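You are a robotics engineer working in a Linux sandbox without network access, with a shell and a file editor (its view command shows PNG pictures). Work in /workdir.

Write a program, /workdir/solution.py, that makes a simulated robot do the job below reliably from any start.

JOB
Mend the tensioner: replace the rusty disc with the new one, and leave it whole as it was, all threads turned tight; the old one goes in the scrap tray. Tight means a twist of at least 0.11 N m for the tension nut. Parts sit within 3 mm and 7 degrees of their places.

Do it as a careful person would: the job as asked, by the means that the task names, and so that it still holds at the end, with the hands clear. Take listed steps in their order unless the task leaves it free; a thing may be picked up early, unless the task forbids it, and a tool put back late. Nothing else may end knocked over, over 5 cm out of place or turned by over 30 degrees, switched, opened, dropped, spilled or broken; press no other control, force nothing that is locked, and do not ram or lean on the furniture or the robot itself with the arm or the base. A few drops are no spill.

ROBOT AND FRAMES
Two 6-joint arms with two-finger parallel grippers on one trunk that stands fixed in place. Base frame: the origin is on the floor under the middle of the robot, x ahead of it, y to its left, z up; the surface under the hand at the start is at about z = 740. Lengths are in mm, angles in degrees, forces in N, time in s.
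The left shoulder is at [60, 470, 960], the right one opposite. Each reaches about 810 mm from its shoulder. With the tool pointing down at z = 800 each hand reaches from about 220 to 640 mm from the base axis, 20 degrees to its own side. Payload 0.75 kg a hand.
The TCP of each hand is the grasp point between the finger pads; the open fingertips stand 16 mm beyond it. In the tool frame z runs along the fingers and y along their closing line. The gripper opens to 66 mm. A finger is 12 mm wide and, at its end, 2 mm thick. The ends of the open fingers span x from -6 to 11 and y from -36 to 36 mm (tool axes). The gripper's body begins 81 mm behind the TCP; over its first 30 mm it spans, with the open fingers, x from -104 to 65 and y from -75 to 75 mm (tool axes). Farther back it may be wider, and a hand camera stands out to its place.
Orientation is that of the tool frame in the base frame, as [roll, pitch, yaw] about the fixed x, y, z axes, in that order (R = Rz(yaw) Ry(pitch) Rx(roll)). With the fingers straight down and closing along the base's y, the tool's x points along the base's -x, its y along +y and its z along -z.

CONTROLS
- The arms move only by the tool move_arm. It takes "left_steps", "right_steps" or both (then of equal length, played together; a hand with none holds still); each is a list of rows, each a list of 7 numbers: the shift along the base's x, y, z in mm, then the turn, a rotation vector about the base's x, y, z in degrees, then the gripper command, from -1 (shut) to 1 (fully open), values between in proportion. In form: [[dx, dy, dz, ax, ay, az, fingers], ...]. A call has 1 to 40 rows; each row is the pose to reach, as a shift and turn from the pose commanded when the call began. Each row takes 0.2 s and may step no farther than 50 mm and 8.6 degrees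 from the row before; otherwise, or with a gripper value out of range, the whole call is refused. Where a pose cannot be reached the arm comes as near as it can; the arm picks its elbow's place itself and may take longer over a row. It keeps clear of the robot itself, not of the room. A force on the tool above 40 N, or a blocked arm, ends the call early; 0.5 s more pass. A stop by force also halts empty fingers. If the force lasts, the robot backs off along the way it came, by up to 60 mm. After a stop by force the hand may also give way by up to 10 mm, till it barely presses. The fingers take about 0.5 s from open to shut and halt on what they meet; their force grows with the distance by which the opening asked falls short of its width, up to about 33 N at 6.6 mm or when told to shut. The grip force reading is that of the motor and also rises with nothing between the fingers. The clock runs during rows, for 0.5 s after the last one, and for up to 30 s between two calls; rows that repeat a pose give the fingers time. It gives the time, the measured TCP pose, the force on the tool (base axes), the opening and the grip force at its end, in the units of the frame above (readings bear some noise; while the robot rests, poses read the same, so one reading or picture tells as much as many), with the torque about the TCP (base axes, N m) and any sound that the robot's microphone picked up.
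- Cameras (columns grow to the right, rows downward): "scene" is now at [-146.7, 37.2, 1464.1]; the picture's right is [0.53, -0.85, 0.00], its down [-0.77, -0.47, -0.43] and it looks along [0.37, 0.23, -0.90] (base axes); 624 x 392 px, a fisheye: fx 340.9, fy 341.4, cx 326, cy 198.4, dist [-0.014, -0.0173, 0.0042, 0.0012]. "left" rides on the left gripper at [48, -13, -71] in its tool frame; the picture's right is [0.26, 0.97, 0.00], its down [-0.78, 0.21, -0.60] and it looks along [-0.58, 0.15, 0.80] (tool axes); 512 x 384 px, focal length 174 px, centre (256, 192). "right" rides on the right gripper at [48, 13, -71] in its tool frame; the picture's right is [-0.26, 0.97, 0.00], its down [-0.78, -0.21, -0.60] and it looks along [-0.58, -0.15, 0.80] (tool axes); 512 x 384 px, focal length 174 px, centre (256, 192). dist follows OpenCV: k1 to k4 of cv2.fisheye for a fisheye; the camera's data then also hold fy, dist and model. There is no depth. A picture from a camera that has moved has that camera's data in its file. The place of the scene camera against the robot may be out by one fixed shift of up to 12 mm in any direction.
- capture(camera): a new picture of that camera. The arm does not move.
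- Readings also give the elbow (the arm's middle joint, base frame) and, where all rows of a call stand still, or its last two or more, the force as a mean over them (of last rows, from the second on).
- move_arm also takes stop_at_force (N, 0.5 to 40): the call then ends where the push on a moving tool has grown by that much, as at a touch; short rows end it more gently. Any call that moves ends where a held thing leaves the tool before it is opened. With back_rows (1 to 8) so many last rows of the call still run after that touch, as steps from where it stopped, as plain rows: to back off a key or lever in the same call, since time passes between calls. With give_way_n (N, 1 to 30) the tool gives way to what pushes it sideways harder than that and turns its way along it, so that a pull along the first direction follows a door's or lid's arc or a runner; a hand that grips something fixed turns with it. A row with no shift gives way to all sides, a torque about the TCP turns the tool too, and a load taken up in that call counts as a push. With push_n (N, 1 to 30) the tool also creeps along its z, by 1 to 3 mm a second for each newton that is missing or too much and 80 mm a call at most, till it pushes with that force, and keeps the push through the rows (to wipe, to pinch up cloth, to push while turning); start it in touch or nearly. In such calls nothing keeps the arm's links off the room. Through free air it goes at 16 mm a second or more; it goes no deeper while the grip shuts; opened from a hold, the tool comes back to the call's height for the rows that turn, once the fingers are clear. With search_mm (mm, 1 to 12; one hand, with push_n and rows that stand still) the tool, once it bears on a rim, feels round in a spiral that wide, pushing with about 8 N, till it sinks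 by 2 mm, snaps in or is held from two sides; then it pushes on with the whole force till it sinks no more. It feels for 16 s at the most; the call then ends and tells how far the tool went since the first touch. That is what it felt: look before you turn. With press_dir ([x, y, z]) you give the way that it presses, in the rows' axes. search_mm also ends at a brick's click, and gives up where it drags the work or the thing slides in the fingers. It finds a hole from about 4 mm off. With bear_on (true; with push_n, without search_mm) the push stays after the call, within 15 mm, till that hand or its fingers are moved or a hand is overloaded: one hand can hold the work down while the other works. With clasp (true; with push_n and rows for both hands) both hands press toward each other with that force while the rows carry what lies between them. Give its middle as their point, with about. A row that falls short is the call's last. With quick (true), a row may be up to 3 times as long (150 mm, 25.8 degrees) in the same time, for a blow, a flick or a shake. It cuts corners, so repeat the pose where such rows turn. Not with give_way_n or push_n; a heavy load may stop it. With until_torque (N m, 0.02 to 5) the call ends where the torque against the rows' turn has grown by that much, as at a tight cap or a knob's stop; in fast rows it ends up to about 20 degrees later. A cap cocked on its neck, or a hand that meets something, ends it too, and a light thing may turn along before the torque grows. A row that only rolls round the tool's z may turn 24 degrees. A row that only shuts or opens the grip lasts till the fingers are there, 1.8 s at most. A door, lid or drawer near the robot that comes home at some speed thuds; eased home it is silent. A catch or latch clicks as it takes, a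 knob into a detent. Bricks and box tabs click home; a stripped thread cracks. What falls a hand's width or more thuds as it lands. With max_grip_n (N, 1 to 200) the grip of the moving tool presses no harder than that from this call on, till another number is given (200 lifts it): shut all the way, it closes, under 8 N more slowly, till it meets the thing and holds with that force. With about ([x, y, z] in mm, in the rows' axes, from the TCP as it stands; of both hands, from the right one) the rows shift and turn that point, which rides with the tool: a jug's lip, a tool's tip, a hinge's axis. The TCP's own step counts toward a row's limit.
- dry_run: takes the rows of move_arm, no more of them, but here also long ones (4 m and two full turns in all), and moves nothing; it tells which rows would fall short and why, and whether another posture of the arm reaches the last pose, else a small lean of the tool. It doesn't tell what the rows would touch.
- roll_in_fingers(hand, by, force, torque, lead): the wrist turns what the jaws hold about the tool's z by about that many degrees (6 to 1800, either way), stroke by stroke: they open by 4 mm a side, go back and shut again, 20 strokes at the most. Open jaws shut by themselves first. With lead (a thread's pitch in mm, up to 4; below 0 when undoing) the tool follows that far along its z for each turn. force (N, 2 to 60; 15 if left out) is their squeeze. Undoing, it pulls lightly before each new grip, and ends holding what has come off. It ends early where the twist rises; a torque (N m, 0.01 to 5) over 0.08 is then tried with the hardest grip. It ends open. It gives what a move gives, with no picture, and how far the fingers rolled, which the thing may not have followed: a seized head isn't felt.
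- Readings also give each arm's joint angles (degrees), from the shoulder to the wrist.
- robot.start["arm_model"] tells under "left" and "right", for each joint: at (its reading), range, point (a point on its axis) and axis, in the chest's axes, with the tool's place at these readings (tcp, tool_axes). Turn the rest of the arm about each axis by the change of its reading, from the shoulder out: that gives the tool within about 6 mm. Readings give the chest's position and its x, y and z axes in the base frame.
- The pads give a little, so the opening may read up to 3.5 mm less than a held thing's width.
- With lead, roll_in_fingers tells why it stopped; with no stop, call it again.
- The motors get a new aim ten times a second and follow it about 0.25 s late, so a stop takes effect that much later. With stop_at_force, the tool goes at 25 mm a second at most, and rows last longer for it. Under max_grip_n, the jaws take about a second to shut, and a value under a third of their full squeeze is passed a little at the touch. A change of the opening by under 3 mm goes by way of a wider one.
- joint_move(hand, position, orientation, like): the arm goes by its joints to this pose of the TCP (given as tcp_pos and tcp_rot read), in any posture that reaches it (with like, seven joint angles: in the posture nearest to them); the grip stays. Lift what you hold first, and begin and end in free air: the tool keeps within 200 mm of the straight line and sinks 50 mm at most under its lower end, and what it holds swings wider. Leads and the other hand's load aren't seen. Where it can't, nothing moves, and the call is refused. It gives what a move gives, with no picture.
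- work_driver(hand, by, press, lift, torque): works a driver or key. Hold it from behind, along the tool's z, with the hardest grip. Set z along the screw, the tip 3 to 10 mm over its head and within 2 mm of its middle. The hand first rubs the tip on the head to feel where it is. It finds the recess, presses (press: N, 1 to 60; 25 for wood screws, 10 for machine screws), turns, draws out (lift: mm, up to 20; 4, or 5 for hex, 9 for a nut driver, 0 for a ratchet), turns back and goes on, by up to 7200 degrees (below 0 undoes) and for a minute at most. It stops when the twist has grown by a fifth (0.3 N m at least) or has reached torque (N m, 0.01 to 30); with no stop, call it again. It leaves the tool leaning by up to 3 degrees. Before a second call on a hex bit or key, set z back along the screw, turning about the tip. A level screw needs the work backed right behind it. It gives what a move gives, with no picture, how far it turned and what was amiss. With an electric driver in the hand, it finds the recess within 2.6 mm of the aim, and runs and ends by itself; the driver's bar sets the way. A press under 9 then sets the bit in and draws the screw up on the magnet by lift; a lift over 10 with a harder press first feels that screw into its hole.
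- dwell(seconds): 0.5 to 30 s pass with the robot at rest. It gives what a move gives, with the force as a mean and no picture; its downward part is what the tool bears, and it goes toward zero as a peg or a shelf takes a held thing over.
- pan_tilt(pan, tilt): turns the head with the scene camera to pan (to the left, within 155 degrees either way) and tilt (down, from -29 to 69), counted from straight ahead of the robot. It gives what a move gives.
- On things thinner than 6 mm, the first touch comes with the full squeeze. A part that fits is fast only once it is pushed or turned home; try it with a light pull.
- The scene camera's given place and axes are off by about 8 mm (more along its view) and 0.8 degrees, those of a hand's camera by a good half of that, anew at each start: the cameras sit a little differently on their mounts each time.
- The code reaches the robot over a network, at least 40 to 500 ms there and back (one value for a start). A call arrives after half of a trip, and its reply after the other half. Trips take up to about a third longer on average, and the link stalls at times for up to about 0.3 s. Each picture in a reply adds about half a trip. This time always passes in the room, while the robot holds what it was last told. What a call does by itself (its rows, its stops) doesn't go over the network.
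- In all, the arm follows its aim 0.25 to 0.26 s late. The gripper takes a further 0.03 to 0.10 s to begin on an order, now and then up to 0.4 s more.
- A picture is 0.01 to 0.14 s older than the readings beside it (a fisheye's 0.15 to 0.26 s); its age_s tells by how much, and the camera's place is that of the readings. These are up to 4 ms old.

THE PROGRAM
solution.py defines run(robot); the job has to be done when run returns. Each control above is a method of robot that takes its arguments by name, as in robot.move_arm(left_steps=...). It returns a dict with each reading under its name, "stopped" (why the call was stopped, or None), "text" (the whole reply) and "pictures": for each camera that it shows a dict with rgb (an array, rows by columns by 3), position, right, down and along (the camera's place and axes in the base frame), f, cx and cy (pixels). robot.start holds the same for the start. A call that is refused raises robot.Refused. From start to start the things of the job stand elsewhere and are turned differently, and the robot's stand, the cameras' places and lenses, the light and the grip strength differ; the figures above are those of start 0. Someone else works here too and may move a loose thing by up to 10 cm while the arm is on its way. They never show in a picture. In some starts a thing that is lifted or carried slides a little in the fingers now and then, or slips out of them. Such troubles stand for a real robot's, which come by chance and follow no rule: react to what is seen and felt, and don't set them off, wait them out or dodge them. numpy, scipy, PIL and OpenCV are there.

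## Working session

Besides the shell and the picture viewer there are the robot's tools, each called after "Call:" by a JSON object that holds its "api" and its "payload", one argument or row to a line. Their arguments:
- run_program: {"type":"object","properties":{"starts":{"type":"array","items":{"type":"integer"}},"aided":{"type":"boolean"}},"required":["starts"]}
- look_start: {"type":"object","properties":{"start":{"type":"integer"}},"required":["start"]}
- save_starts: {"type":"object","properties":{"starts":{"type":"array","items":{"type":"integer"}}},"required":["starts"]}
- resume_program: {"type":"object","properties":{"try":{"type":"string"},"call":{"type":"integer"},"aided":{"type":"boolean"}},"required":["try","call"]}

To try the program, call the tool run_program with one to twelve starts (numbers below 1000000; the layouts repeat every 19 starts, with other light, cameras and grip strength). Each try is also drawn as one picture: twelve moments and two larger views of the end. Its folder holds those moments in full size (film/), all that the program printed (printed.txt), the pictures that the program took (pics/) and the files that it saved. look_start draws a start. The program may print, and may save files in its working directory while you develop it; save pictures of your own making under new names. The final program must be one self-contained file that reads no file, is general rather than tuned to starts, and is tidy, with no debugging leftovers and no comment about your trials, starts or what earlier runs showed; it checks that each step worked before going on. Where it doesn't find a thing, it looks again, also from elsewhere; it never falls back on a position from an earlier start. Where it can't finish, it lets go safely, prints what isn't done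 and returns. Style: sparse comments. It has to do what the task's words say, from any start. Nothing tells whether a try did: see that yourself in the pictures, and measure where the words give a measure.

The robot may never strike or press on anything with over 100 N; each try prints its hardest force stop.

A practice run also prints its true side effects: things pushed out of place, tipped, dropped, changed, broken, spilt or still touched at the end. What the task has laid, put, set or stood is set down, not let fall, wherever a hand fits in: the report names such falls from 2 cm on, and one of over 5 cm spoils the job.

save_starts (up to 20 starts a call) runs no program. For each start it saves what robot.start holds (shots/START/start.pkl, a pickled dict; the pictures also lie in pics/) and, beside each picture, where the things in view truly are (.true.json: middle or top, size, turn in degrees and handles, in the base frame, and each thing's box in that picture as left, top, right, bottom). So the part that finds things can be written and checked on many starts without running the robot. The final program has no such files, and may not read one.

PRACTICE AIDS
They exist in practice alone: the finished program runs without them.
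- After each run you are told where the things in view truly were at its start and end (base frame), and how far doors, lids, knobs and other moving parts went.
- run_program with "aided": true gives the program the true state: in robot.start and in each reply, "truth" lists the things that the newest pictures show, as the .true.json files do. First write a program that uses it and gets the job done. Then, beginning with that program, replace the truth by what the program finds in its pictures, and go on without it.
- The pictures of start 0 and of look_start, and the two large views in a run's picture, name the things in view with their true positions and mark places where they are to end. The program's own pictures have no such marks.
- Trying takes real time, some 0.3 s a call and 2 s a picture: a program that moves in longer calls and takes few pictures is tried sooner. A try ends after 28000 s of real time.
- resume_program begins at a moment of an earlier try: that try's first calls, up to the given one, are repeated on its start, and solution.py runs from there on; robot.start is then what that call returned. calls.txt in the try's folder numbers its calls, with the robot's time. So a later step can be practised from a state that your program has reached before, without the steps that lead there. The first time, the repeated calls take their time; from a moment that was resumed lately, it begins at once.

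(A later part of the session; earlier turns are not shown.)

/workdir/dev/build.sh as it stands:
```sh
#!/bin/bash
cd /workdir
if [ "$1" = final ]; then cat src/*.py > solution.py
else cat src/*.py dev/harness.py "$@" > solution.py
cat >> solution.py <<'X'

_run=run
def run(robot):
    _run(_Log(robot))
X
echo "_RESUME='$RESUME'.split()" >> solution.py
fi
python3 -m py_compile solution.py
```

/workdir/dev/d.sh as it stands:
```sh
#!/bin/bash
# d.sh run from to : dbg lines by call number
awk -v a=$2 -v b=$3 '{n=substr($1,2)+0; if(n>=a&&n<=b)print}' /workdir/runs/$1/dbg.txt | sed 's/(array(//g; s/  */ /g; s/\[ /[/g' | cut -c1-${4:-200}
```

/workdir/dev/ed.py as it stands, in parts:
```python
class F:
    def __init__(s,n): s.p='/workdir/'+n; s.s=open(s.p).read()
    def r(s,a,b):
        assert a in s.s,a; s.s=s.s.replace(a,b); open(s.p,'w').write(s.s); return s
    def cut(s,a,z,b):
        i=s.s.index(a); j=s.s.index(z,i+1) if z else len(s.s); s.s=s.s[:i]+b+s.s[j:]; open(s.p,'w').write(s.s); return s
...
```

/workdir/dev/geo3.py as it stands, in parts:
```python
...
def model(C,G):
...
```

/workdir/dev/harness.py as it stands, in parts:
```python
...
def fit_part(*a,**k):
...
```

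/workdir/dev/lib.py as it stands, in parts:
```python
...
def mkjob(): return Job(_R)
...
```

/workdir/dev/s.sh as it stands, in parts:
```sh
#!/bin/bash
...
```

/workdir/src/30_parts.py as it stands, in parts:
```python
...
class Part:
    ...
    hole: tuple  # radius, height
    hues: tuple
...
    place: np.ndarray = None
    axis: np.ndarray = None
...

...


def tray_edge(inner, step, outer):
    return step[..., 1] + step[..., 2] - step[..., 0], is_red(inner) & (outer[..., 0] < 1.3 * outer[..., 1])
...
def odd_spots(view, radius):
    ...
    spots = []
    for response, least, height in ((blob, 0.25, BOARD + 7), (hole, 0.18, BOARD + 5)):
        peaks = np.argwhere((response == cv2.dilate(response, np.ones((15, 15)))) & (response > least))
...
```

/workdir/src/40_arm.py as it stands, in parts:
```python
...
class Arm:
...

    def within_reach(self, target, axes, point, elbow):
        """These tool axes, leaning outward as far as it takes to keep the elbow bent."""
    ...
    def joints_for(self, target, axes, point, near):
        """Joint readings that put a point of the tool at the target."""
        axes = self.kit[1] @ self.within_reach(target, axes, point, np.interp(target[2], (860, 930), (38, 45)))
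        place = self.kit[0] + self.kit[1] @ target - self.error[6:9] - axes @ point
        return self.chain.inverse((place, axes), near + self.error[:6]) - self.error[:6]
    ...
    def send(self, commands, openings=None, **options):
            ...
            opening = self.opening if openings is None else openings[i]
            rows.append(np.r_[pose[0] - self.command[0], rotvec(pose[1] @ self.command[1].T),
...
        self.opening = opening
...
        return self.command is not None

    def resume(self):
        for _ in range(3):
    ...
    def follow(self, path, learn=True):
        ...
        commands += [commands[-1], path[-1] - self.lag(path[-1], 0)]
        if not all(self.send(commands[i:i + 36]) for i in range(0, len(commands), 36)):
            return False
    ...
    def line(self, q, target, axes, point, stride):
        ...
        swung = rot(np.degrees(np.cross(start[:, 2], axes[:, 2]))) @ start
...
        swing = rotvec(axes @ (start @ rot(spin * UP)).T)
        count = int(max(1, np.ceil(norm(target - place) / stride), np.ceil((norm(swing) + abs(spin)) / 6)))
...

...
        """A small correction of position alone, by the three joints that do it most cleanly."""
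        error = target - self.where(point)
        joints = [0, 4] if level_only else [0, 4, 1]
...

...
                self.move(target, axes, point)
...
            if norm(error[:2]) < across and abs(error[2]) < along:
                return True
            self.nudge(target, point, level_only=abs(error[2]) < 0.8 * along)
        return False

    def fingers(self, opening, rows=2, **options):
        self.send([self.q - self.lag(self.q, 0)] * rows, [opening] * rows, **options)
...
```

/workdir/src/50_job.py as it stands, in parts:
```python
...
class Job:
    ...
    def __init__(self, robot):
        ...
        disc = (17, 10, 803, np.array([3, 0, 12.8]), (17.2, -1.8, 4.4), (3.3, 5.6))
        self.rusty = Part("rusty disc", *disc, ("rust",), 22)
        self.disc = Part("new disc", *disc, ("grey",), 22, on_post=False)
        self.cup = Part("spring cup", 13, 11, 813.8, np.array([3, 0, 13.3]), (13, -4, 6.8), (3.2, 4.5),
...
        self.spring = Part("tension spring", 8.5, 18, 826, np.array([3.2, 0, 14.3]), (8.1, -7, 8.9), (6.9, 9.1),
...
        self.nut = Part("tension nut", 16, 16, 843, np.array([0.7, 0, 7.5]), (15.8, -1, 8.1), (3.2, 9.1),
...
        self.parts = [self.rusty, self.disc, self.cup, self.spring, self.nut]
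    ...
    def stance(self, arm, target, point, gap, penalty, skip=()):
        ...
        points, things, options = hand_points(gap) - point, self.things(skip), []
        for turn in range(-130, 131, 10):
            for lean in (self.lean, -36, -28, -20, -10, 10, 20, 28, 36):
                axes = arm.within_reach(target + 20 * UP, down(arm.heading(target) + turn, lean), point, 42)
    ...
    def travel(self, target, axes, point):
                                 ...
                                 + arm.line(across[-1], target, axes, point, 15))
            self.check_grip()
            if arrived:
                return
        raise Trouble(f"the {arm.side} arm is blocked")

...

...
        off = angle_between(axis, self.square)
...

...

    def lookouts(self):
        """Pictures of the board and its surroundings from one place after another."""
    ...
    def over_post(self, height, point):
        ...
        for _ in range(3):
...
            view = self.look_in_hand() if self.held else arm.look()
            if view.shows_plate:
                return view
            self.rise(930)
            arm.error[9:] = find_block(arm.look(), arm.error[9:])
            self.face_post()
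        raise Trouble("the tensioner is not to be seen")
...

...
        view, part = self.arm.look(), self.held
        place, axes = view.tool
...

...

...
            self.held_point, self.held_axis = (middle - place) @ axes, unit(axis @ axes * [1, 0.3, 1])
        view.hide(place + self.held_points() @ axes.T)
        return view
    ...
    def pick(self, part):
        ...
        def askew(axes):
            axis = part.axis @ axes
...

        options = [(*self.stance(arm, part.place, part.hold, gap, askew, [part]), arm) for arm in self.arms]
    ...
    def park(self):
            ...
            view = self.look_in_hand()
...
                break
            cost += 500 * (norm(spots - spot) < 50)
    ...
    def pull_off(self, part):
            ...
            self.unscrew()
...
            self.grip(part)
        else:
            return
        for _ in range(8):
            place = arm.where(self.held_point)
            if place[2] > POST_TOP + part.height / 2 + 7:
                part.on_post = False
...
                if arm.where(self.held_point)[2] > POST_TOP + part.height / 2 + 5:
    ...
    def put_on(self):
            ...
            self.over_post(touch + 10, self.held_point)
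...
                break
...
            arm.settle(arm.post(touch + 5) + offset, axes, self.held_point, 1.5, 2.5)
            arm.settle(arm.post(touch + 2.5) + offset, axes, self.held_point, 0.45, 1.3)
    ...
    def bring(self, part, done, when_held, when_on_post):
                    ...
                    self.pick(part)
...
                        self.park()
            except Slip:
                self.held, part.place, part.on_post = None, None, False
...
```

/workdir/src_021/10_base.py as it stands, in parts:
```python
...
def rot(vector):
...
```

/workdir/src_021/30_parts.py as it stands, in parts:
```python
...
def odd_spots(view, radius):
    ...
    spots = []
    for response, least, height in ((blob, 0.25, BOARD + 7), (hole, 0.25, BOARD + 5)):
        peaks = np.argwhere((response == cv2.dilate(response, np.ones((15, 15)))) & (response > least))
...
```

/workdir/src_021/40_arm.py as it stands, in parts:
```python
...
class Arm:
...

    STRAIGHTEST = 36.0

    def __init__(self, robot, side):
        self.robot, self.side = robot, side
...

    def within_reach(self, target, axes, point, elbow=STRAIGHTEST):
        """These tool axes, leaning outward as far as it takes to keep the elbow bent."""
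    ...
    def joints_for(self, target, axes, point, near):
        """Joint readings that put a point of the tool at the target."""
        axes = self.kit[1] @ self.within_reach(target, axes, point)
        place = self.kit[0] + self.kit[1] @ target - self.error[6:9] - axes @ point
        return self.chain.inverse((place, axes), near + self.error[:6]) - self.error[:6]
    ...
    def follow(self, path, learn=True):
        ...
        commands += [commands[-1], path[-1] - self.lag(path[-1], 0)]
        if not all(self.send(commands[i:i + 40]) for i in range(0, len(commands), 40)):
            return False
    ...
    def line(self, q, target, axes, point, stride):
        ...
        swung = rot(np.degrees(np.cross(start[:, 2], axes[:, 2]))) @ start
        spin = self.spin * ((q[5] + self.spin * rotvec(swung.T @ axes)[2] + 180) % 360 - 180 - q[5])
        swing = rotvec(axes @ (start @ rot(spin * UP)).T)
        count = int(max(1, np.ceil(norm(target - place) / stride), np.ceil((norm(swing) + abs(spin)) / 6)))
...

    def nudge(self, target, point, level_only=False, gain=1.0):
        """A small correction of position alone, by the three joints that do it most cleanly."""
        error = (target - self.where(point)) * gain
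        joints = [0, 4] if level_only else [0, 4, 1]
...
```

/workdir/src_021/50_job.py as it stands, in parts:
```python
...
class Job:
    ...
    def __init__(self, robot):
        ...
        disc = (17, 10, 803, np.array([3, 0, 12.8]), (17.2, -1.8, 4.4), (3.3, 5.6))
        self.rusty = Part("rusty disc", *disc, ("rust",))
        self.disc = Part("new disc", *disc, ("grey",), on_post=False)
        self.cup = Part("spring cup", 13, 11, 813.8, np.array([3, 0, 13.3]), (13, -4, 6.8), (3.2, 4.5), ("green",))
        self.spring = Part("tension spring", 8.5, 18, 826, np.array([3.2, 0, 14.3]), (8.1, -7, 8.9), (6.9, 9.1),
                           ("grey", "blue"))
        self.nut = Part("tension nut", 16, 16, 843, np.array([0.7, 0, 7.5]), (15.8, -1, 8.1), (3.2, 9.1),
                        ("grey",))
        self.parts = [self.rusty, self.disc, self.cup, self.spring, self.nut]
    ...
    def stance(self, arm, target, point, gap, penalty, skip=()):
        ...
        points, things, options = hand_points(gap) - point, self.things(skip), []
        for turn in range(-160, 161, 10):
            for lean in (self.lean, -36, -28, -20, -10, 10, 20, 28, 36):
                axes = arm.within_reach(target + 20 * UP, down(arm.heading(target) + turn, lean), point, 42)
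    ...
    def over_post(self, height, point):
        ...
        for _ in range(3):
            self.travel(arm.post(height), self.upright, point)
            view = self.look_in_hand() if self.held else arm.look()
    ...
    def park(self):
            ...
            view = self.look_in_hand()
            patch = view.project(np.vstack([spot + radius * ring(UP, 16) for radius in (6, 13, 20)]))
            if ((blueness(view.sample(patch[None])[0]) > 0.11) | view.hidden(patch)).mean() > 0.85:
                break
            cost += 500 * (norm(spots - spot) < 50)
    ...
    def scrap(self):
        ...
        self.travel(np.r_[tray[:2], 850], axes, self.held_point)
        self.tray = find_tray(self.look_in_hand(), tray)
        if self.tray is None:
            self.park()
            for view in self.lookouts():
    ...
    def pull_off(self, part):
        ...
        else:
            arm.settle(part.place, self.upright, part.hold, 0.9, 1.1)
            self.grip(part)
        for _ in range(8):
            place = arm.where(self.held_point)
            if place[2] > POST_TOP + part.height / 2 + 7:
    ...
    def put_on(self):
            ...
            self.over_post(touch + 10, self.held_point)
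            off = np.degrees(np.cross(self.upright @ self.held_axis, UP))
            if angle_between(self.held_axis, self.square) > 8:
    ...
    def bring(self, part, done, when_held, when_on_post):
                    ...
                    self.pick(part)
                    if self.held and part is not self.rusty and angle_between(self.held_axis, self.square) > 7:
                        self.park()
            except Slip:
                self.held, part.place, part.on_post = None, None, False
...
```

```bash
cd /workdir && cat > /tmp/e.py <<'X'
exec(open('/workdir/dev/ed.py').read())
# wrist range
A.r('''        spin = self.spin * ((q[5] + self.spin * rotvec(swung.T @ axes)[2] + 180) % 360 - 180 - q[5])
''','''        spin = rotvec(swung.T @ axes)[2]
        sweep = (self.heading(target) - self.heading(place) + 180) % 360 - 180
        spin -= 360 * round((self.spin * q[5] + spin + sweep) / 360)
''')
A.cut('''            rows.append(np.r_[pose[0] - self.command[0]''','''    def resume''','''            rows.append(np.r_[pose[0] - self.command[0], rotvec(pose[1] @ self.command[1].T),
                              np.clip(2 * opening / OPEN - 1, -1, 1)])
        lead = 1 + int(max(norm(rows[0][:3]) / 45, norm(rows[0][3:6]) / 8))
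        rows = [np.r_[rows[0][:6] * i / lead, rows[0][6]] for i in range(1, lead)] + rows
        self.read(self.robot.move_arm(**{self.side + "_steps": np.array(rows).tolist()}, **options))
        self.opening = opening
        self.command = None if self.reply["stopped"] or "out of reach" in self.reply["text"] else pose
        return self.command is not None

''')
A.r("self.send(commands[i:i + 40]) for i in range(0, len(commands), 40)","self.send(commands[i:i + 36]) for i in range(0, len(commands), 36)")
A.r('''    STRAIGHTEST = 36.0

''','')
A.r("point, elbow=STRAIGHTEST):","point, elbow):")
A.r("self.within_reach(target, axes, point)\n","self.within_reach(target, axes, point, np.interp(target[2], (860, 930), (38, 45)))\n")
A.cut("    def settle(","    def fingers",'''    def settle(self, target, axes, point, across, along):
        """Move there and correct until the point is within these level and upright bounds, which slowly widen."""
        for allowed in (1.5, 4.5, 4.5):
            if norm(target - self.where(point)) > 4 or norm(rotvec(axes @ self.pose()[1].T)) > allowed:
                self.move(target, axes, point)
        for leeway in np.linspace(1, 2, 16):
            error = (target - self.where(point)) / leeway
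            if norm(error[:2]) < across and abs(error[2]) < along:
                return True
            self.nudge(target, point, level_only=abs(error[2]) < 0.8 * along)
        return False

''')
A.r("def nudge(self, target, point, level_only=False, gain=1.0):","def nudge(self, target, point, level_only):").r("error = (target - self.where(point)) * gain","error = target - self.where(point)")
J.r("range(-160, 161, 10):\n            for lean","range(-130, 131, 10):\n            for lean")
# slant
P.r('''    hues: tuple
''','''    hues: tuple
    slant: float  # degrees that the hand may lean to put it on
''')
J.r('*disc, ("rust",))','*disc, ("rust",), 22)').r('*disc, ("grey",), on_post','*disc, ("grey",), 22, on_post')
J.r('''(3.2, 4.5), ("green",))''','''(3.2, 4.5),
                        ("green",), 15)''').r('("grey", "blue"))','("grey", "blue"), 12)').r('''                        ("grey",))''','''                        ("grey",), 7)''')
J.r('''    def lookouts(self):''','''    def post_stance(self, axis):
        """Tool axes at the post for a part that sits in the hand along this axis."""
        off = angle_between(axis, self.square)
        turn = unit(np.cross(self.upright @ axis, UP)) * max(0.7 * off, off - 1)
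        return self.worker.within_reach(self.worker.post(POST_TOP), rot(turn) @ self.upright, TIP * UP, 41)

    def awry(self, part, axis):
        """By how many degrees a part held along this axis is too slanted to be put on."""
        return max(angle_between(self.post_stance(axis) @ axis, UP) - 6, angle_between(axis, self.square) - part.slant)

    def lookouts(self):''')
J.r("self.travel(arm.post(height), self.upright, point)","self.travel(arm.post(height), self.post_stance(self.held_axis) if self.held else self.upright, point)")
J.r('''            off = angle_between(axis, self.square)
            return 40 * abs(axis[1]) + 0.25 * off + 3 * (off > 4)
''','''            excess = max(0, self.awry(part, axis) + 3)
            return 40 * abs(axis[1]) + 0.12 * angle_between(axis, self.square) + 0.15 * excess + 4 * (excess > 0)
''')
J.cut('''            off = np.degrees(np.cross(self.upright @ self.held_axis, UP))''','''            arm.settle(arm.post(touch + 5)''','''            if self.awry(part, self.held_axis) > 0:
                part.slant += 2
                break
            axes = self.post_stance(self.held_axis)
''')
J.r('''                    if self.held and part is not self.rusty and angle_between(self.held_axis, self.square) > 7:
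                        self.park()
''','''                    if self.held and part is not self.rusty and self.awry(part, self.held_axis) > 3:
                        self.park()
''')
J.r('''        else:
            arm.settle(part.place, self.upright, part.hold, 0.9, 1.1)
            self.grip(part)
''','''        elif arm.settle(part.place, self.upright, part.hold, 0.9, 1.0):
            self.grip(part)
        else:
            return
''')
J.cut("    def look_in_hand","        view.hide(place + self.held_points()",'''    def look_in_hand(self, slack=0.3):
        """See how the held part sits in the fingers; slack (mm) is how well that is known, barring a slip."""
        view, part = self.arm.look(), self.held
        place, axes = view.tool
        expected = place + axes @ (self.held_point * [1, 0, 1])

        def fit(shift, turn, slack):
            return fit_part(view, part, expected + shift * axes[:, 2], axes @ rot([0, turn, 0]) @ self.held_axis,
                            axes * [slack, 0.4, slack], 2.5 * slack)

        fits = [fit(0, 0, slack)]
        moved = norm(fits[0][0] - expected) > 1
        if moved or fits[0][2] < 0.55:
            fits += [fit(shift, turn, 2) for shift, turn in (
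                (0, 0), (4, 0), (0, 20), (0, -20), (4, 20), (4, -20), (8, 0), (2, 45), (2, -45))]
        middle, axis, share = max(fits, key=lambda each: each[2] + 0.1 * (each is fits[0] and not moved)
                                  - 0.004 * min(30, angle_between(each[1] @ axes, self.held_axis)))
        if share > 0.38:
            self.held_point, self.held_axis = (middle - place) @ axes, unit(axis @ axes * [1, 0.3, 1])
''')
J.r('''        self.check_grip()
        self.look_in_hand()

    def set_down''','''        self.check_grip()
        self.look_in_hand(2)

    def set_down''').r('''                part.on_post = False
                self.look_in_hand()''','''                part.on_post = False
                self.look_in_hand(2)''')
# tray
J.r('''        self.tray = find_tray(self.look_in_hand(), tray)
        if self.tray is None:
''','''        view = self.look_in_hand()
        self.tray = find_tray(view, tray)
        if self.tray is None and is_bare(view, np.r_[tray[:2], TRAY_FLOOR], 36, is_red):
            self.tray = tray
        if self.tray is None:
''')
J.r('''            patch = view.project(np.vstack([spot + radius * ring(UP, 16) for radius in (6, 13, 20)]))
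            if ((blueness(view.sample(patch[None])[0]) > 0.11) | view.hidden(patch)).mean() > 0.85:
''','''            if is_bare(view, spot, 20, lambda colour: blueness(colour) > 0.11):
''')
P.r('''def tray_edge(''','''def is_bare(view, spot, radius, is_ground):
    """Whether all that shows within a radius of the spot has the ground's colour."""
    patch = view.project(np.vstack([spot + share * radius * ring(UP, 16) for share in (0.3, 0.65, 1)]))
    return (is_ground(view.sample(patch[None])[0]) | view.hidden(patch)).mean() > 0.85


def tray_edge(''')
P.r("(hole, 0.25, BOARD + 5)","(hole, 0.18, BOARD + 5)")
X
python3 /tmp/e.py && dev/build.sh && grep -n "look_in_hand" dev/harness.py | cut -c1-80; dev/s.sh 021_start28 55 72 200 | head -30; dev/s.sh 021_start3 130 182 170 | head -40
```

```text
75:_wrap('look_in_hand',lambda s,r: dbg('== in_hand',s.held.name,s.held_point,'o
[59 103s] == on_post nut True err [-0.5 -0.2 0.7] tilt 0/0 [4, -4, 846.]), 51.0, 0) 0.67
[65 114s] == on_post nut False [3, -10, 847.]), -158.0, 0) 0.17
[65 114s] ## SLIP in unscrew nut_height gap 29.0 []
[68 118s] >> locate nut
[70 123s] == on_post nut True err [-0.4 0 0.6] tilt 0/0 [4, -10, 847.]), -158.0, 0) 0.67
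[70 123s] >> pull_off nut
[132 270s] == in_hand rusty disc [4.48 -0.07 9.62] off 0.7 err [-1.1 -0.7 1.5] tilt 1/0 0.80
[132 270s] >> scrap rusty disc
[132 270s] >> park rusty disc
[134 275s] == in_hand rusty disc [4.79 -0 9.08] off 0.3 err [-0.7 1.1 1.8] tilt 1/1 0.54
[134 275s] >> set_down rusty disc
[141 289s] == see rusty disc True err [0.8 -0.2 -1.3] tilt 0/0 0.97
[141 289s] >> pick rusty disc
[145 300s] == tray [-0.89 -135.9 89.99] [0, -135, 759.]), -90.0, 0)
[148 309s] == see rusty disc True err [0.3 0.8 0.4] tilt 0/0 0.94
[152 314s] == see rusty disc True err [0.3 0.8 0.2] tilt 0/0 0.84
[155 318s] == in_hand rusty disc [3.4 0.31 12.36] off 7.7 err [-1 0.2 1.5] tilt 2/0 0.75
[155 318s] >> scrap rusty disc
[157 325s] == in_hand rusty disc [2.89 0.05 13.04] off 7.2 err [-0.8 0.4 1.8] tilt 1/2 0.72
[157 325s] >> park rusty disc
[159 329s] == in_hand rusty disc [3.21 0.23 12.61] off 7.4 err [-0.8 0.7 1.8] tilt 0/2 0.74
[159 329s] == tray None [0, -135, 759.]), -90.0, 0)
[161 333s] == in_hand rusty disc [3.14 0.04 12.58] off 7.2 err [-0.3 0.9 1.6] tilt 1/1 0.66
[161 333s] == see nut True err [-0.7 0.9 0.4] tilt 0/0 0.99
[161 333s] == tray [6.39 -135.19 90.06] [0, -135, 759.]), -90.0, 0)
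[163 337s] == in_hand rusty disc [3.75 0.29 11.63] off 7.1 err [-1.4 -0.3 2.1] tilt 0/1 0.79
[163 337s] >> set_down rusty disc
[170 350s] == see rusty disc True err [-0.3 -0.1 0.2] tilt 0/0 0.91
[172 356s] == see spring cup True err [0.5 1.1 -0 ] tilt 0/0 0.68
[172 356s] == see spring True err [-0.3 1 0.4] tilt 0/0 0.89
[172 356s] == see nut True err [-0.9 -0.8 -0.1] tilt 0/0 0.96
[172 356s] == tray [1.85 -137.56 90.96] [0, -135, 759.]), -90.0, 0)
[172 356s] >> pick rusty disc
[175 364s] == see rusty disc True err [-0.4 -0.1 0.2] tilt 0/0 0.99
[177 367s] == see rusty disc True err [-0.7 -0 0.8] tilt 0/0 0.94
[180 371s] == in_hand rusty disc [3.25 0.01 11.86] off 0.5 err [-1.4 0.1 1.9] tilt 1/0 0.72
[180 371s] >> scrap rusty disc
[182 376s] == in_hand rusty disc [2.89 -0.01 12.59] off 1.4 err [0.3 0.3 1.1] tilt 1/1 0.87
[182 376s] >> set_down rusty disc
```

```bash
cd /workdir && sed -i "s/_wrap('look_in_hand',lambda s,r:/_wrap('look_in_hand',lambda s,r,*a:/" dev/harness.py && dev/build.sh && cat > /tmp/t.py <<'X'
exec(open('/workdir/dev/lib.py').read())
import time
job=mkjob()
for post,disc in (((340,-10),(-52,184)),((390,-10),(-45,161)),((490,-60),(-6,183)),((340,-60),(67,195)),((390,90),(-70,182))):
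    for a in job.arms: a.kit=(np.array([*post,0.]),np.eye(3))
    job.worker=job.wanted=min(job.arms,key=lambda a:a.distance((0,0))); job.face_post(); job.tray=np.array([0,-135,0.])
    part=job.disc; part.place=np.r_[disc,753.]; part.axis=UP
    def askew(axes):
        axis = part.axis @ axes
        excess = max(0, job.awry(part, axis) + 3)
        return 40 * abs(axis[1]) + 0.12 * angle_between(axis, job.square) + 0.15 * excess + 4 * (excess > 0)
    for a in job.arms:
        t=time.time(); c,ax=job.stance(a,part.place,part.hold,48,askew,[part])
        print(post,disc,a.side,a is job.worker,'lean %.0f'%job.lean,'cost %.1f'%c,'off %.0f'%angle_between(UP@ax,job.square),'awry %.1f'%job.awry(part,UP@ax),'%.2fs'%(time.time()-t), a.line(a.q,part.place,ax,part.hold,20)[-1])
X
python3 /tmp/t.py
```

```text
(340, -10) (-52, 184) left False lean 0 cost 0.0 off 0 awry -6.0 0.20s [ 52.4   27.08 114.33  -0.    38.64  -0.04]
(340, -10) (-52, 184) right True lean 0 cost 10.6 off 29 awry 7.0 0.26s [ 68.86  65.69  41.53   7.78  44.58 -15.91]
(390, -10) (-45, 161) left False lean 0 cost 0.0 off 0 awry -6.0 0.23s [ 48.22  33.92 100.57  -0.    45.56  -0.04]
(390, -10) (-45, 161) right True lean 0 cost 10.1 off 28 awry 5.9 0.27s [65.35 66.18 40.18 -0.   45.75 -0.04]
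(490, -60) (-6, 183) left False lean 5 cost 0.3 off 0 awry -6.0 0.21s [39.3  50.   68.31  0.   56.67 -0.04]
(490, -60) (-6, 183) right True lean 5 cost 8.7 off 23 awry 0.9 0.21s [54.44 70.3  37.83 -0.01 29.42 -0.03]
(340, -60) (67, 195) left False lean 0 cost 0.0 off 0 awry -6.0 0.18s [44.   41.78 84.73  0.   53.53 -0.04]
(340, -60) (67, 195) right True lean 0 cost 10.1 off 28 awry 5.9 0.20s [60.17 67.96 37.79 -0.01 42.85 -0.04]
(390, 90) (-70, 182) left True lean 0 cost 0.0 off 0 awry -6.0 0.18s [ 37.29  21.65 125.25  -0.    33.14  -0.04]
(390, 90) (-70, 182) right False lean 0 cost 10.1 off 28 awry 5.9 0.19s [ 70.69  99.53  16.     0.02 -21.48  -0.07]
```

```bash
cd /workdir && cat > /tmp/e.py <<'X'
exec(open('/workdir/dev/ed.py').read())
A.r('''        self.points = np.array(model["point"])''','''        self.ranges = np.array(model["range"])[JOINTS]
        self.points = np.array(model["point"])''')
A.r('''    def lag(self, q, way):''','''    def reaches(self, target, axes, point):
        q = self.joints_for(target, axes, point, self.q * [1, 1, 1, 0, 1, 0])
        return q[2] > 35 and (q > self.chain.ranges[:, 0] + 3).all() and (q < self.chain.ranges[:, 1] - 3).all()

    def lag(self, q, way):''')
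J.r('''        return min(options, key=lambda option: option[0])

    def travel''','''        options.sort(key=lambda option: option[0])
        return next((option for option in options[:60] if arm.reaches(target, option[1], point)),
                    (np.inf, options[0][1]))

    def travel''')
X
python3 /tmp/e.py && python3 /tmp/t.py && dev/build.sh
```

```text
(340, -10) (-52, 184) left False lean 0 cost 0.0 off 0 awry -6.0 0.18s [ 52.4   27.08 114.33  -0.    38.64  -0.04]
(340, -10) (-52, 184) right True lean 0 cost 10.6 off 29 awry 7.0 0.20s [ 68.86  65.69  41.53   7.78  44.58 -15.91]
(390, -10) (-45, 161) left False lean 0 cost 0.0 off 0 awry -6.0 0.17s [ 48.22  33.92 100.57  -0.    45.56  -0.04]
(390, -10) (-45, 161) right True lean 0 cost 10.1 off 28 awry 5.9 0.22s [65.35 66.18 40.18 -0.   45.75 -0.04]
(490, -60) (-6, 183) left False lean 5 cost 0.3 off 0 awry -6.0 0.21s [39.3  50.   68.31  0.   56.67 -0.04]
(490, -60) (-6, 183) right True lean 5 cost inf off 23 awry 0.9 0.46s [54.44 70.3  37.83 -0.01 29.42 -0.03]
(340, -60) (67, 195) left False lean 0 cost 0.0 off 0 awry -6.0 0.19s [44.   41.78 84.73  0.   53.53 -0.04]
(340, -60) (67, 195) right True lean 0 cost 11.7 off 33 awry 10.9 0.20s [60.17 66.5  41.36 -0.01 39.25 -0.04]
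(390, 90) (-70, 182) left True lean 0 cost 0.0 off 0 awry -6.0 0.19s [ 37.29  21.65 125.25  -0.    33.14  -0.04]
(390, 90) (-70, 182) right False lean 0 cost inf off 28 awry 5.9 0.96s [ 70.69  99.53  16.     0.02 -21.48  -0.07]
```

Call:
{"api": "run_program", "payload": {
  "starts": [0,7,8,15,6,12,14,9],
  "aided": true
}}

```text
start 0: the program ran to its end; ended at 659 s after 362 calls; force stops 0; side effects: none; picture: runs/023_start0/film.png
truly, at the start (base frame, mm): disc middle [288.0, 174.0, 753.0], turned 158.0 degrees; spring cup middle [340.0, -10.0, 814.0], turned -90.0 degrees; tension nut middle [340.0, -10.0, 843.0], turned -90.0 degrees; rusty disc middle [340.0, -10.0, 803.0], turned -90.0 degrees; scrap top [340.0, -145.0, 752.0], turned -90.0 degrees; scrap tray middle [340.0, -145.0, 759.0], turned -90.0 degrees; tensioner block middle [340.0, -10.0, 795.0], turned -90.0 degrees; service board middle [310.0, -10.0, 744.0], turned -90.0 degrees; tensioner leaflet middle [630.0, -85.0, 873.0], turned -90.0 degrees; embroidery hoop middle [504.0, 189.0, 744.0], turned -20.0 degrees
truly, at the end (base frame, mm): disc middle [339.0, -13.0, 803.0], turned -171.0 degrees; tension nut middle [339.0, -13.0, 843.0], turned -157.0 degrees; rusty disc middle [341.0, -147.0, 757.0], turned -98.0 degrees; scrap top [340.0, -145.0, 752.0], turned -90.0 degrees; lint roller middle [460.0, 410.0, 766.0], turned -85.0 degrees; sponge middle [550.0, 360.0, 756.0]; scrap tray middle [340.0, -145.0, 759.0], turned -90.0 degrees; embroidery hoop middle [504.0, 189.0, 744.0], turned -20.0 degrees; linen square middle [593.0, -523.0, 753.0], its own corners [[459.0, -390.0, 753.0], [467.0, -647.0, 759.0], [710.0, -648.0, 753.0], [704.0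, -392.0, 759.0]], 100% lying open; wool pressing mat middle [590.0, -520.0, 746.0], turned -90.0 degrees; folded fabric middle [670.0, 440.0, 748.0], turned -87.0 degrees
The tensioner is mended, its nut tight at 0.23 N m, the rusty disc in the tray.

start 7: the program ran to its end; ended at 678 s after 405 calls; force stops 0; side effects: none; picture: runs/023_start7/film.png
truly, at the start (base frame, mm): disc middle [470.0, 47.0, 750.0], turned -163.0 degrees; spring cup middle [390.0, -10.0, 814.0], turned -90.0 degrees; tension spring middle [390.0, -10.0, 826.0], turned -90.0 degrees; tension nut middle [390.0, -10.0, 843.0], turned -90.0 degrees; rusty disc middle [390.0, -10.0, 803.0], turned -90.0 degrees; scrap top [390.0, -145.0, 752.0], turned -90.0 degrees; tensioner block middle [390.0, -10.0, 795.0], turned -90.0 degrees; scrap tray middle [390.0, -145.0, 759.0], turned -90.0 degrees; service board middle [360.0, -10.0, 744.0], turned -90.0 degrees; embroidery hoop middle [554.0, 189.0, 744.0], turned -20.0 degrees; tensioner leaflet middle [680.0, -85.0, 873.0], turned -90.0 degrees; lint roller middle [510.0, 410.0, 766.0], turned -85.0 degrees; sponge middle [600.0, 360.0, 756.0]
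truly, at the end (base frame, mm): disc middle [388.0, -12.0, 803.0], turned 133.0 degrees; spring cup middle [388.0, -12.0, 814.0], turned -90.0 degrees; tension spring middle [388.0, -12.0, 826.0], turned -72.0 degrees; tension nut middle [388.0, -13.0, 843.0], turned -141.0 degrees; rusty disc middle [390.0, -145.0, 757.0], turned -68.0 degrees; scrap top [391.0, -145.0, 752.0], turned -90.0 degrees; lint roller middle [510.0, 410.0, 766.0], turned -85.0 degrees; scrap tray middle [391.0, -145.0, 759.0], turned -90.0 degrees; sponge middle [600.0, 360.0, 756.0]; embroidery hoop middle [554.0, 189.0, 744.0], turned -20.0 degrees; linen square middle [643.0, -523.0, 753.0], its own corners [[509.0, -390.0, 753.0], [517.0, -647.0, 759.0], [760.0, -648.0, 753.0], [754.0, -392.0, 759.0]], 100% lying open; wool pressing mat middle [640.0, -520.0, 746.0], turned -90.0 degrees
The tensioner is mended, its nut tight at 0.20 N m, the rusty disc in the tray.

start 8: the program ran to its end; ended at 1098 s after 438 calls; force stops 0; side effects: none; picture: runs/023_start8/film.png
truly, at the start (base frame, mm): disc middle [407.0, 135.0, 751.0], turned 40.0 degrees; spring cup middle [340.0, -60.0, 814.0], turned -90.0 degrees; tension spring middle [340.0, -60.0, 826.0], turned -90.0 degrees; tension nut middle [340.0, -60.0, 843.0], turned -90.0 degrees; rusty disc middle [340.0, -60.0, 803.0], turned -90.0 degrees; scrap top [340.0, -195.0, 752.0], turned -90.0 degrees; tensioner block middle [340.0, -60.0, 795.0], turned -90.0 degrees; service board middle [310.0, -60.0, 744.0], turned -90.0 degrees; embroidery hoop middle [504.0, 139.0, 744.0], turned -20.0 degrees; lint roller middle [460.0, 360.0, 766.0], turned -85.0 degrees; scrap tray middle [340.0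, -195.0, 759.0], turned -90.0 degrees; sponge middle [550.0, 310.0, 756.0]; tensioner leaflet middle [630.0, -135.0, 873.0], turned -90.0 degrees; embroidery hoop middle [673.0, 152.0, 744.0], turned 40.0 degrees
truly, at the end (base frame, mm): disc middle [342.0, -60.0, 803.0], turned 66.0 degrees; tension nut middle [510.0, -18.0, 748.0], turned -134.0 degrees; rusty disc middle [337.0, -192.0, 757.0], turned -101.0 degrees; scrap top [338.0, -191.0, 752.0], turned -90.0 degrees; lint roller middle [460.0, 360.0, 766.0], turned -85.0 degrees; scrap tray middle [338.0, -191.0, 759.0], turned -90.0 degrees; sponge middle [550.0, 310.0, 756.0]; linen square middle [593.0, -573.0, 753.0], its own corners [[459.0, -440.0, 753.0], [467.0, -697.0, 759.0], [710.0, -698.0, 753.0], [704.0, -442.0, 759.0]], 100% lying open; embroidery hoop middle [504.0, 138.0, 744.0], turned -20.0 degrees; wool pressing mat middle [590.0, -570.0, 746.0], turned -90.0 degrees; tensioner block middle [342.0, -59.0, 795.0], turned -89.0 degrees; folded fabric middle [670.0, 390.0, 748.0], turned -87.0 degrees; service board middle [311.0, -59.0, 744.0], turned -90.0 degrees; tensioner leaflet middle [632.0, -135.0, 873.0], turned -90.0 degrees
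Stopped: the tension nut is not to be seen. Not done: put on the tension nut; tighten the nut.

start 15: the program ran to its end; ended at 657 s after 383 calls; force stops 0; side effects: none; picture: runs/023_start15/film.png
truly, at the start (base frame, mm): disc middle [413.0, 147.0, 752.0], turned -38.0 degrees; spring cup middle [340.0, 40.0, 814.0], turned -90.0 degrees; tension nut middle [340.0, 40.0, 843.0], turned -90.0 degrees; rusty disc middle [340.0, 40.0, 803.0], turned -90.0 degrees; scrap top [340.0, -95.0, 752.0], turned -90.0 degrees; scrap tray middle [340.0, -95.0, 759.0], turned -90.0 degrees; tensioner block middle [340.0, 40.0, 795.0], turned -90.0 degrees; service board middle [310.0, 40.0, 744.0], turned -90.0 degrees; embroidery hoop middle [504.0, 239.0, 744.0], turned -20.0 degrees; lint roller middle [460.0, 460.0, 766.0], turned -85.0 degrees; tensioner leaflet middle [630.0, -35.0, 873.0], turned -90.0 degrees; sponge middle [550.0, 410.0, 756.0]
truly, at the end (base frame, mm): disc middle [342.0, 39.0, 803.0], turned -90.0 degrees; spring cup middle [342.0, 39.0, 814.0], turned -90.0 degrees; tension nut middle [342.0, 39.0, 843.0], turned -130.0 degrees; rusty disc middle [342.0, -97.0, 757.0], turned -98.0 degrees; scrap top [340.0, -96.0, 752.0], turned -90.0 degrees; lint roller middle [460.0, 460.0, 766.0], turned -85.0 degrees; sponge middle [550.0, 410.0, 756.0]; embroidery hoop middle [504.0, 239.0, 744.0], turned -20.0 degrees; linen square middle [593.0, -473.0, 753.0], its own corners [[459.0, -340.0, 753.0], [467.0, -597.0, 759.0], [710.0, -598.0, 753.0], [704.0, -342.0, 759.0]], 100% lying open; wool pressing mat middle [590.0, -470.0, 746.0], turned -90.0 degrees; scrap tray middle [340.0, -96.0, 759.0], turned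 -90.0 degrees; folded fabric middle [670.0, 490.0, 748.0], turned -87.0 degrees; tensioner block middle [342.0, 39.0, 795.0], turned -91.0 degrees
The tensioner is mended, its nut tight at 0.21 N m, the rusty disc in the tray.

start 6: the program ran to its end; ended at 577 s after 326 calls; force stops 0; side effects: none; picture: runs/023_start6/film.png
truly, at the start (base frame, mm): disc middle [396.0, 165.0, 753.0], turned -171.0 degrees; spring cup middle [490.0, 90.0, 814.0], turned -90.0 degrees; tension spring middle [490.0, 90.0, 826.0], turned -90.0 degrees; tension nut middle [490.0, 90.0, 843.0], turned -90.0 degrees; rusty disc middle [490.0, 90.0, 803.0], turned -90.0 degrees; scrap top [490.0, -45.0, 752.0], turned -90.0 degrees; tensioner block middle [490.0, 90.0, 795.0], turned -90.0 degrees; service board middle [460.0, 90.0, 744.0], turned -90.0 degrees; embroidery hoop middle [654.0, 288.0, 744.0], turned -20.0 degrees; lint roller middle [610.0, 510.0, 766.0], turned -85.0 degrees; scrap tray middle [490.0, -45.0, 759.0], turned -90.0 degrees; sponge middle [700.0, 460.0, 756.0]
truly, at the end (base frame, mm): disc middle [482.0, 93.0, 803.0], turned -139.0 degrees; spring cup middle [482.0, 93.0, 814.0], turned -96.0 degrees; tension nut middle [482.0, 93.0, 843.0], turned 169.0 degrees; rusty disc middle [485.0, -43.0, 757.0], turned -100.0 degrees; scrap top [490.0, -45.0, 752.0], turned -90.0 degrees; lint roller middle [610.0, 510.0, 766.0], turned -85.0 degrees; tensioner block middle [482.0, 93.0, 795.0], turned -93.0 degrees; service board middle [460.0, 90.0, 744.0], turned -90.0 degrees; embroidery hoop middle [654.0, 288.0, 744.0], turned -20.0 degrees
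The tensioner is mended, its nut tight at 0.18 N m, the rusty disc in the tray.

start 12: the program ran to its end; ended at 590 s after 348 calls; force stops 0; side effects: none; picture: runs/023_start12/film.png
truly, at the start (base frame, mm): disc middle [304.0, 107.0, 753.0], turned 150.0 degrees; spring cup middle [390.0, -10.0, 814.0], turned -90.0 degrees; tension spring middle [390.0, -10.0, 826.0], turned -90.0 degrees; tension nut middle [390.0, -10.0, 843.0], turned -90.0 degrees; rusty disc middle [390.0, -10.0, 803.0], turned -90.0 degrees; scrap top [390.0, -145.0, 752.0], turned -90.0 degrees; tensioner block middle [390.0, -10.0, 795.0], turned -90.0 degrees; service board middle [360.0, -10.0, 744.0], turned -90.0 degrees; scrap tray middle [390.0, -145.0, 759.0], turned -90.0 degrees; embroidery hoop middle [554.0, 189.0, 744.0], turned -20.0 degrees; lint roller middle [510.0, 410.0, 766.0], turned -85.0 degrees; tensioner leaflet middle [680.0, -85.0, 873.0], turned -90.0 degrees; sponge middle [600.0, 360.0, 756.0]
truly, at the end (base frame, mm): disc middle [387.0, -13.0, 803.0], turned 134.0 degrees; spring cup middle [387.0, -12.0, 814.0], turned -70.0 degrees; tension spring middle [387.0, -12.0, 826.0], turned -50.0 degrees; tension nut middle [387.0, -13.0, 843.0], turned -159.0 degrees; rusty disc middle [389.0, -142.0, 757.0], turned -78.0 degrees; scrap top [386.0, -143.0, 752.0], turned -90.0 degrees; lint roller middle [510.0, 410.0, 766.0], turned -85.0 degrees; scrap tray middle [386.0, -143.0, 759.0], turned -90.0 degrees; sponge middle [600.0, 360.0, 756.0]; embroidery hoop middle [554.0, 189.0, 744.0], turned -20.0 degrees; linen square middle [643.0, -523.0, 753.0], its own corners [[509.0, -390.0, 753.0], [517.0, -647.0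, 759.0], [760.0, -648.0, 753.0], [754.0, -392.0, 759.0]], 100% lying open; wool pressing mat middle [640.0, -520.0, 746.0], turned -90.0 degrees
The tensioner is mended, its nut tight at 0.20 N m, the rusty disc in the tray.

start 14: the program ran to its end; ended at 789 s after 391 calls; force stops 0; side effects: none; picture: runs/023_start14/film.png
truly, at the start (base frame, mm): disc middle [439.0, 95.0, 753.0], turned -29.0 degrees; spring cup middle [390.0, -10.0, 814.0], turned -90.0 degrees; tension spring middle [390.0, -10.0, 826.0], turned -90.0 degrees; tension nut middle [390.0, -10.0, 843.0], turned -90.0 degrees; rusty disc middle [390.0, -10.0, 803.0], turned -90.0 degrees; scrap top [390.0, -145.0, 752.0], turned -90.0 degrees; tensioner block middle [390.0, -10.0, 795.0], turned -90.0 degrees; embroidery hoop middle [554.0, 189.0, 744.0], turned -20.0 degrees; service board middle [360.0, -10.0, 744.0], turned -90.0 degrees; lint roller middle [510.0, 410.0, 766.0], turned -85.0 degrees; scrap tray middle [390.0, -145.0, 759.0], turned -90.0 degrees; sponge middle [600.0, 360.0, 756.0]; embroidery hoop middle [723.0, 202.0, 744.0], turned 40.0 degrees; tensioner leaflet middle [680.0, -85.0, 873.0], turned -90.0 degrees
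truly, at the end (base frame, mm): disc middle [389.0, -10.0, 803.0], turned -57.0 degrees; tension spring middle [389.0, -10.0, 826.0], turned -85.0 degrees; tension nut middle [389.0, -10.0, 843.0], turned -160.0 degrees; rusty disc middle [397.0, -146.0, 757.0], turned -82.0 degrees; scrap top [396.0, -146.0, 752.0], turned -90.0 degrees; lint roller middle [510.0, 410.0, 766.0], turned -85.0 degrees; scrap tray middle [396.0, -146.0, 759.0], turned -90.0 degrees; sponge middle [600.0, 360.0, 756.0]; embroidery hoop middle [554.0, 189.0, 744.0], turned -20.0 degrees; linen square middle [643.0, -523.0, 753.0], its own corners [[509.0, -390.0, 753.0], [517.0, -647.0, 759.0], [760.0, -648.0, 753.0], [754.0, -392.0, 759.0]], 100% lying open; wool pressing mat middle [640.0, -520.0, 746.0], turned -90.0 degrees
The tensioner is mended, its nut tight at 0.20 N m, the rusty disc in the tray.

start 9: the program ran to its end; ended at 966 s after 566 calls; force stops 6, the hardest at 40 N; side effects: none; picture: runs/023_start9/film.png
truly, at the start (base frame, mm): disc middle [345.0, 97.0, 753.0], turned 2.0 degrees; spring cup middle [440.0, -10.0, 814.0], turned -90.0 degrees; tension nut middle [440.0, -10.0, 843.0], turned -90.0 degrees; rusty disc middle [440.0, -10.0, 803.0], turned -90.0 degrees; scrap top [440.0, -145.0, 752.0], turned -90.0 degrees; tensioner block middle [440.0, -10.0, 795.0], turned -90.0 degrees; service board middle [410.0, -10.0, 744.0], turned -90.0 degrees; scrap tray middle [440.0, -145.0, 759.0], turned -90.0 degrees; embroidery hoop middle [604.0, 189.0, 744.0], turned -20.0 degrees; lint roller middle [560.0, 410.0, 766.0], turned -85.0 degrees
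truly, at the end (base frame, mm): disc middle [462.0, -6.0, 803.0], turned -6.0 degrees; tension nut middle [462.0, -6.0, 843.0], turned -14.0 degrees; rusty disc middle [440.0, -142.0, 757.0], turned -74.0 degrees; scrap top [439.0, -145.0, 752.0], turned -90.0 degrees; lint roller middle [560.0, 410.0, 766.0], turned -85.0 degrees; scrap tray middle [439.0, -145.0, 759.0], turned -90.0 degrees; sponge middle [650.0, 360.0, 756.0]; embroidery hoop middle [604.0, 189.0, 744.0], turned -20.0 degrees
The tensioner is mended, its nut tight at 0.18 N m, the rusty disc in the tray.
```

```bash
cd /workdir; dev/sum.sh 023; python3 dev/moved.py 023 | head -20
```

```text
023_start0: offN9 parkN69 offS76 parkS85 offC94 parkC105 offR115 scrapR126 pickD133 parkD146 pickD153 onD164 slide170 pickC176 pickC179 onC189 slide194 pickS200 onS212 slide223 pickN228 onN242 start_thread251 tighten255 snug290 snug316 snug343
023_start12: offN9 parkN65 offS72 parkS83 offC90 parkC100 offR107 scrapR121 pickD129 onD137 slide143 pickC149 onC157 slide162 pickS167 onS177 parkS179 pickS188 onS199 slide205 pickN210 onN223 start_thread235 tighten239 snug276 snug304 snug331
023_start14: offN9 parkN62 offS69 parkS78 offC87 parkC102 offR109 scrapR119 pickD128 parkD141 pickD148 onD160 slide169 pickC175 onC183 slide203 pickS209 onS224 slide244 pickN249 onN262 start_thread280 tighten284 snug318 snug344 snug372
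023_start15: offN9 parkN67 offS74 parkS82 offC89 parkC99 offR106 scrapR117 pickD124 onD136 slide145 pickC151 onC159 slide164 pickS170 onS183 slide189 pickN197 onN209 start_thread220 tighten224 snug251 snug281 snug315 snug350
023_start6: offN9 parkN60 offS69 parkS78 offC85 parkC93 offR100 scrapR111 pickD118 pickD121 onD135 slide141 pickC149 onC157 slide163 pickS171 onS182 slide191 pickN196 onN207 start_thread213 tighten217 snug252 snug278 snug304
023_start7: offN9 parkN60 offS69 parkS81 offC89 parkC97 offR104 scrapR116 pickD123 parkD136 pickD143 onD155 slide165 pickC171 onC180 slide188 pickS196 onS214 parkS216 pickS223 onS232 slide261 pickN266 onN274 start_thread279 tighten283 snug324 snug351 snug379
023_start8: offN9 parkN58 offS67 parkS76 offC85 parkC94 offR103 scrapR113 pickD120 locateD127 pickD171 parkD182 pickD191 onD210 slide217 pickC223 onC233 slide241 pickS246 onS260 slide268 pickN276 onN287 start_thread306 ##SLIP:start_thread310 locateN313 pickN329 locateN335 pickN373 ##SLIP:pick382 locateN385
023_start9: offN9 ##SLIP:unscrew65 locateN68 offN70 !the force on the@103 !the held thing left@112 ##SLIP:unscrew113 locateN117 offN148 parkN161 offS170 parkS179 offC186 parkC197 offR204 !the force on the@214 scrapR217 pickD225 onD233 slide257 pickC263 onC274 slide279 pickS284 onS300 parkS302 pickS309 onS320 parkS330 pickS337 onS346 slide353 pickN361 onN371 start_thread380 tighten384 snug472 !the force on the@476 snug481 !the force on the@495 snug503 !the force on the@515 snug521 !the force on the@539 snug545
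023_start0 177 178 spring cup [251.  19. 754.] [271.  38. 754.] dist 56
023_start6 119 120 disc [396. 165. 753.] [402. 141. 753.] dist 51
023_start8 310 311 tension nut [345. -57. 859.] [516. -21. 753.] dist 210
```

```bash
cd /workdir && dev/d.sh 023_start8 285 314 230 | sed 's/dq.*F /F /' | head -60
```

```text
[286 637s] mv r 5 tcp [-28.5 110.5 789.2] err [1. 0.5 -2.3] F [11.2, 21.9, -2.0] g 30.4
[287 637s] look right 44/0 tcp [-28.2 109.94 788.81] shift [0.27 -0.55 -0.38] tilt [0.05 -0.23] gap 30.4 block [1.43 -0.83 0.52] [0., 0., 795.]), -89.0, 0)
[287 637s] == in_hand tension nut [-0.3 0.12 9.13] off 0.3 err [-0.2 0.2 0.7] tilt 0/1 0.91
[287 637s] >> put_on tension nut
[288 642s] mv r 17 tcp [-0.7 -0.7 860.2] err [-2.1 0.4 -7.2] F [10.9, 17.4, -1.9] g 30.4
[289 642s] look right 94/24 tcp [-0.91 -1.96 860.64] shift [-0.2 -1.22 0.4 ] tilt [-0.46 -0.54] gap 30.4 block [1.38 0.34 0.41] [0., 0., 795.]), -89.0, 0)
[289 642s] == in_hand tension nut [-0.31 0.19 9.34] off 0.2 err [0. 0.3 1.3] tilt 1/1 0.65
[290 644s] mv r 1 tcp [-0.4 -0.3 861.1] err [-1.7 -0.3 0.5] F [4.4, 6.6, 2.3] g 30.4
[291 646s] mv r 1 tcp [-0.4 -0.2 861. ] err [-1.8 -0.1 -0.1] F [3.0, 3.9, 1.2] g 30.4
[292 647s] mv r 1 tcp [-0.4 -0.2 861. ] err [-1.8 -0.1 0. ] F [1.5, 3.3, -0.3] g 30.4
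[293 649s] mv r 1 tcp [-0.4 -0.1 861.1] err [-1.8 -0. 0.1] F [-2.5, -4.1, -0.5] g 30.4
[294 650s] mv r 1 tcp [-0.3 -0. 861.1] err [-1.6 0. -0. ] F [2.3, 3.0, 1.0] g 30.4
[295 652s] mv r 1 tcp [-0.3 0. 861.1] err [-1.6 0.1 0. ] F [0.5, 1.1, -0.7] g 30.4
[296 654s] mv r 1 tcp [-0.2 0. 861.2] err [-1.6 0.1 0.1] F [-0.7, -0.6, -1.0] g 30.4
[297 655s] mv r 1 tcp [-0.2 0.1 861.3] err [-1.6 0.2 0.1] F [1.2, 1.3, 1.0] g 30.4
[298 657s] mv r 1 tcp [-0.2 0.1 861.3] err [-1.6 0.2 -0. ] F [-0.5, 0.0, 0.5] g 30.4
[299 658s] mv r 1 tcp [-0.1 0.2 861.4] err [-1.5 0.3 0.1] F [2.4, 5.8, -0.2] g 30.4
[300 660s] mv r 1 tcp [-0.1 0.2 861.5] err [-1.4 0.3 0.1] F [3.1, 5.3, 0.2] g 30.4
[301 662s] mv r 1 tcp [0. 0.2 861.6] err [-1.3 0.3 0.1] F [0.2, -1.0, 0.2] g 30.4
[302 663s] mv r 1 tcp [0. 0.2 861.6] err [-1.3 0.3 -0. ] F [4.5, 6.3, 0.9] g 30.4
[303 665s] mv r 1 tcp [0.2 0.3 861.6] err [-1.2 0.4 0. ] F [0.8, 2.4, 0.1] g 30.4
[304 666s] mv r 1 tcp [1.1 0.6 862. ] err [-0.2 0.7 0.4] F [3.4, 5.7, 1.2] g 30.4
[305 669s] mv r 6 tcp [2.2 1.7 860.3] err [0.8 1.8 6.2] F [-3.8, -5.6, 2.6] g 30.4
[306 671s] mv r 5 tcp [3.5 3.6 859.1] err [2.2 3.7 6. ] F [3.5, 5.3, 3.6] g 29.9
[306 671s] >> start_thread tension nut
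[309 679s] mv r 4 tcp [4.4 5.5 869.8] err [0.8 1.3 2.2] F [-0.7, -0.4, 1.0] g 31.1
[310 679s] look right 109/46 tcp [4.84 4.82 869.6 ] shift [0.46 -0.67 -0.19] tilt [1.06 1.53] gap 31.1 block [1.34 0.73 0.73] [1., 0., 795.]), -89.0, 0)
[310 679s] == on_post tension nut False [4., 2., 859.]), -18.0, 7) 0.15
[310 679s] ## SLIP in start_thread tension nut nut_height gap 31.1 [[4., 2., 859.]), -18.0, 7)]
[311 680s] ! move_arm None ['heard: thud']
[312 682s] mv r 1 tcp [6.4 7.8 879.9] err [1.4 1.4 -1.4] F [5.2, 6.6, -2.2] g 43.8
[313 683s] >> locate tension nut
[314 691s] mv r 32 tcp [0. 0.8 887.3] err [-1.3 0.1 1. ] F [-3.2, -3.3, -1.0] g 66.2
```

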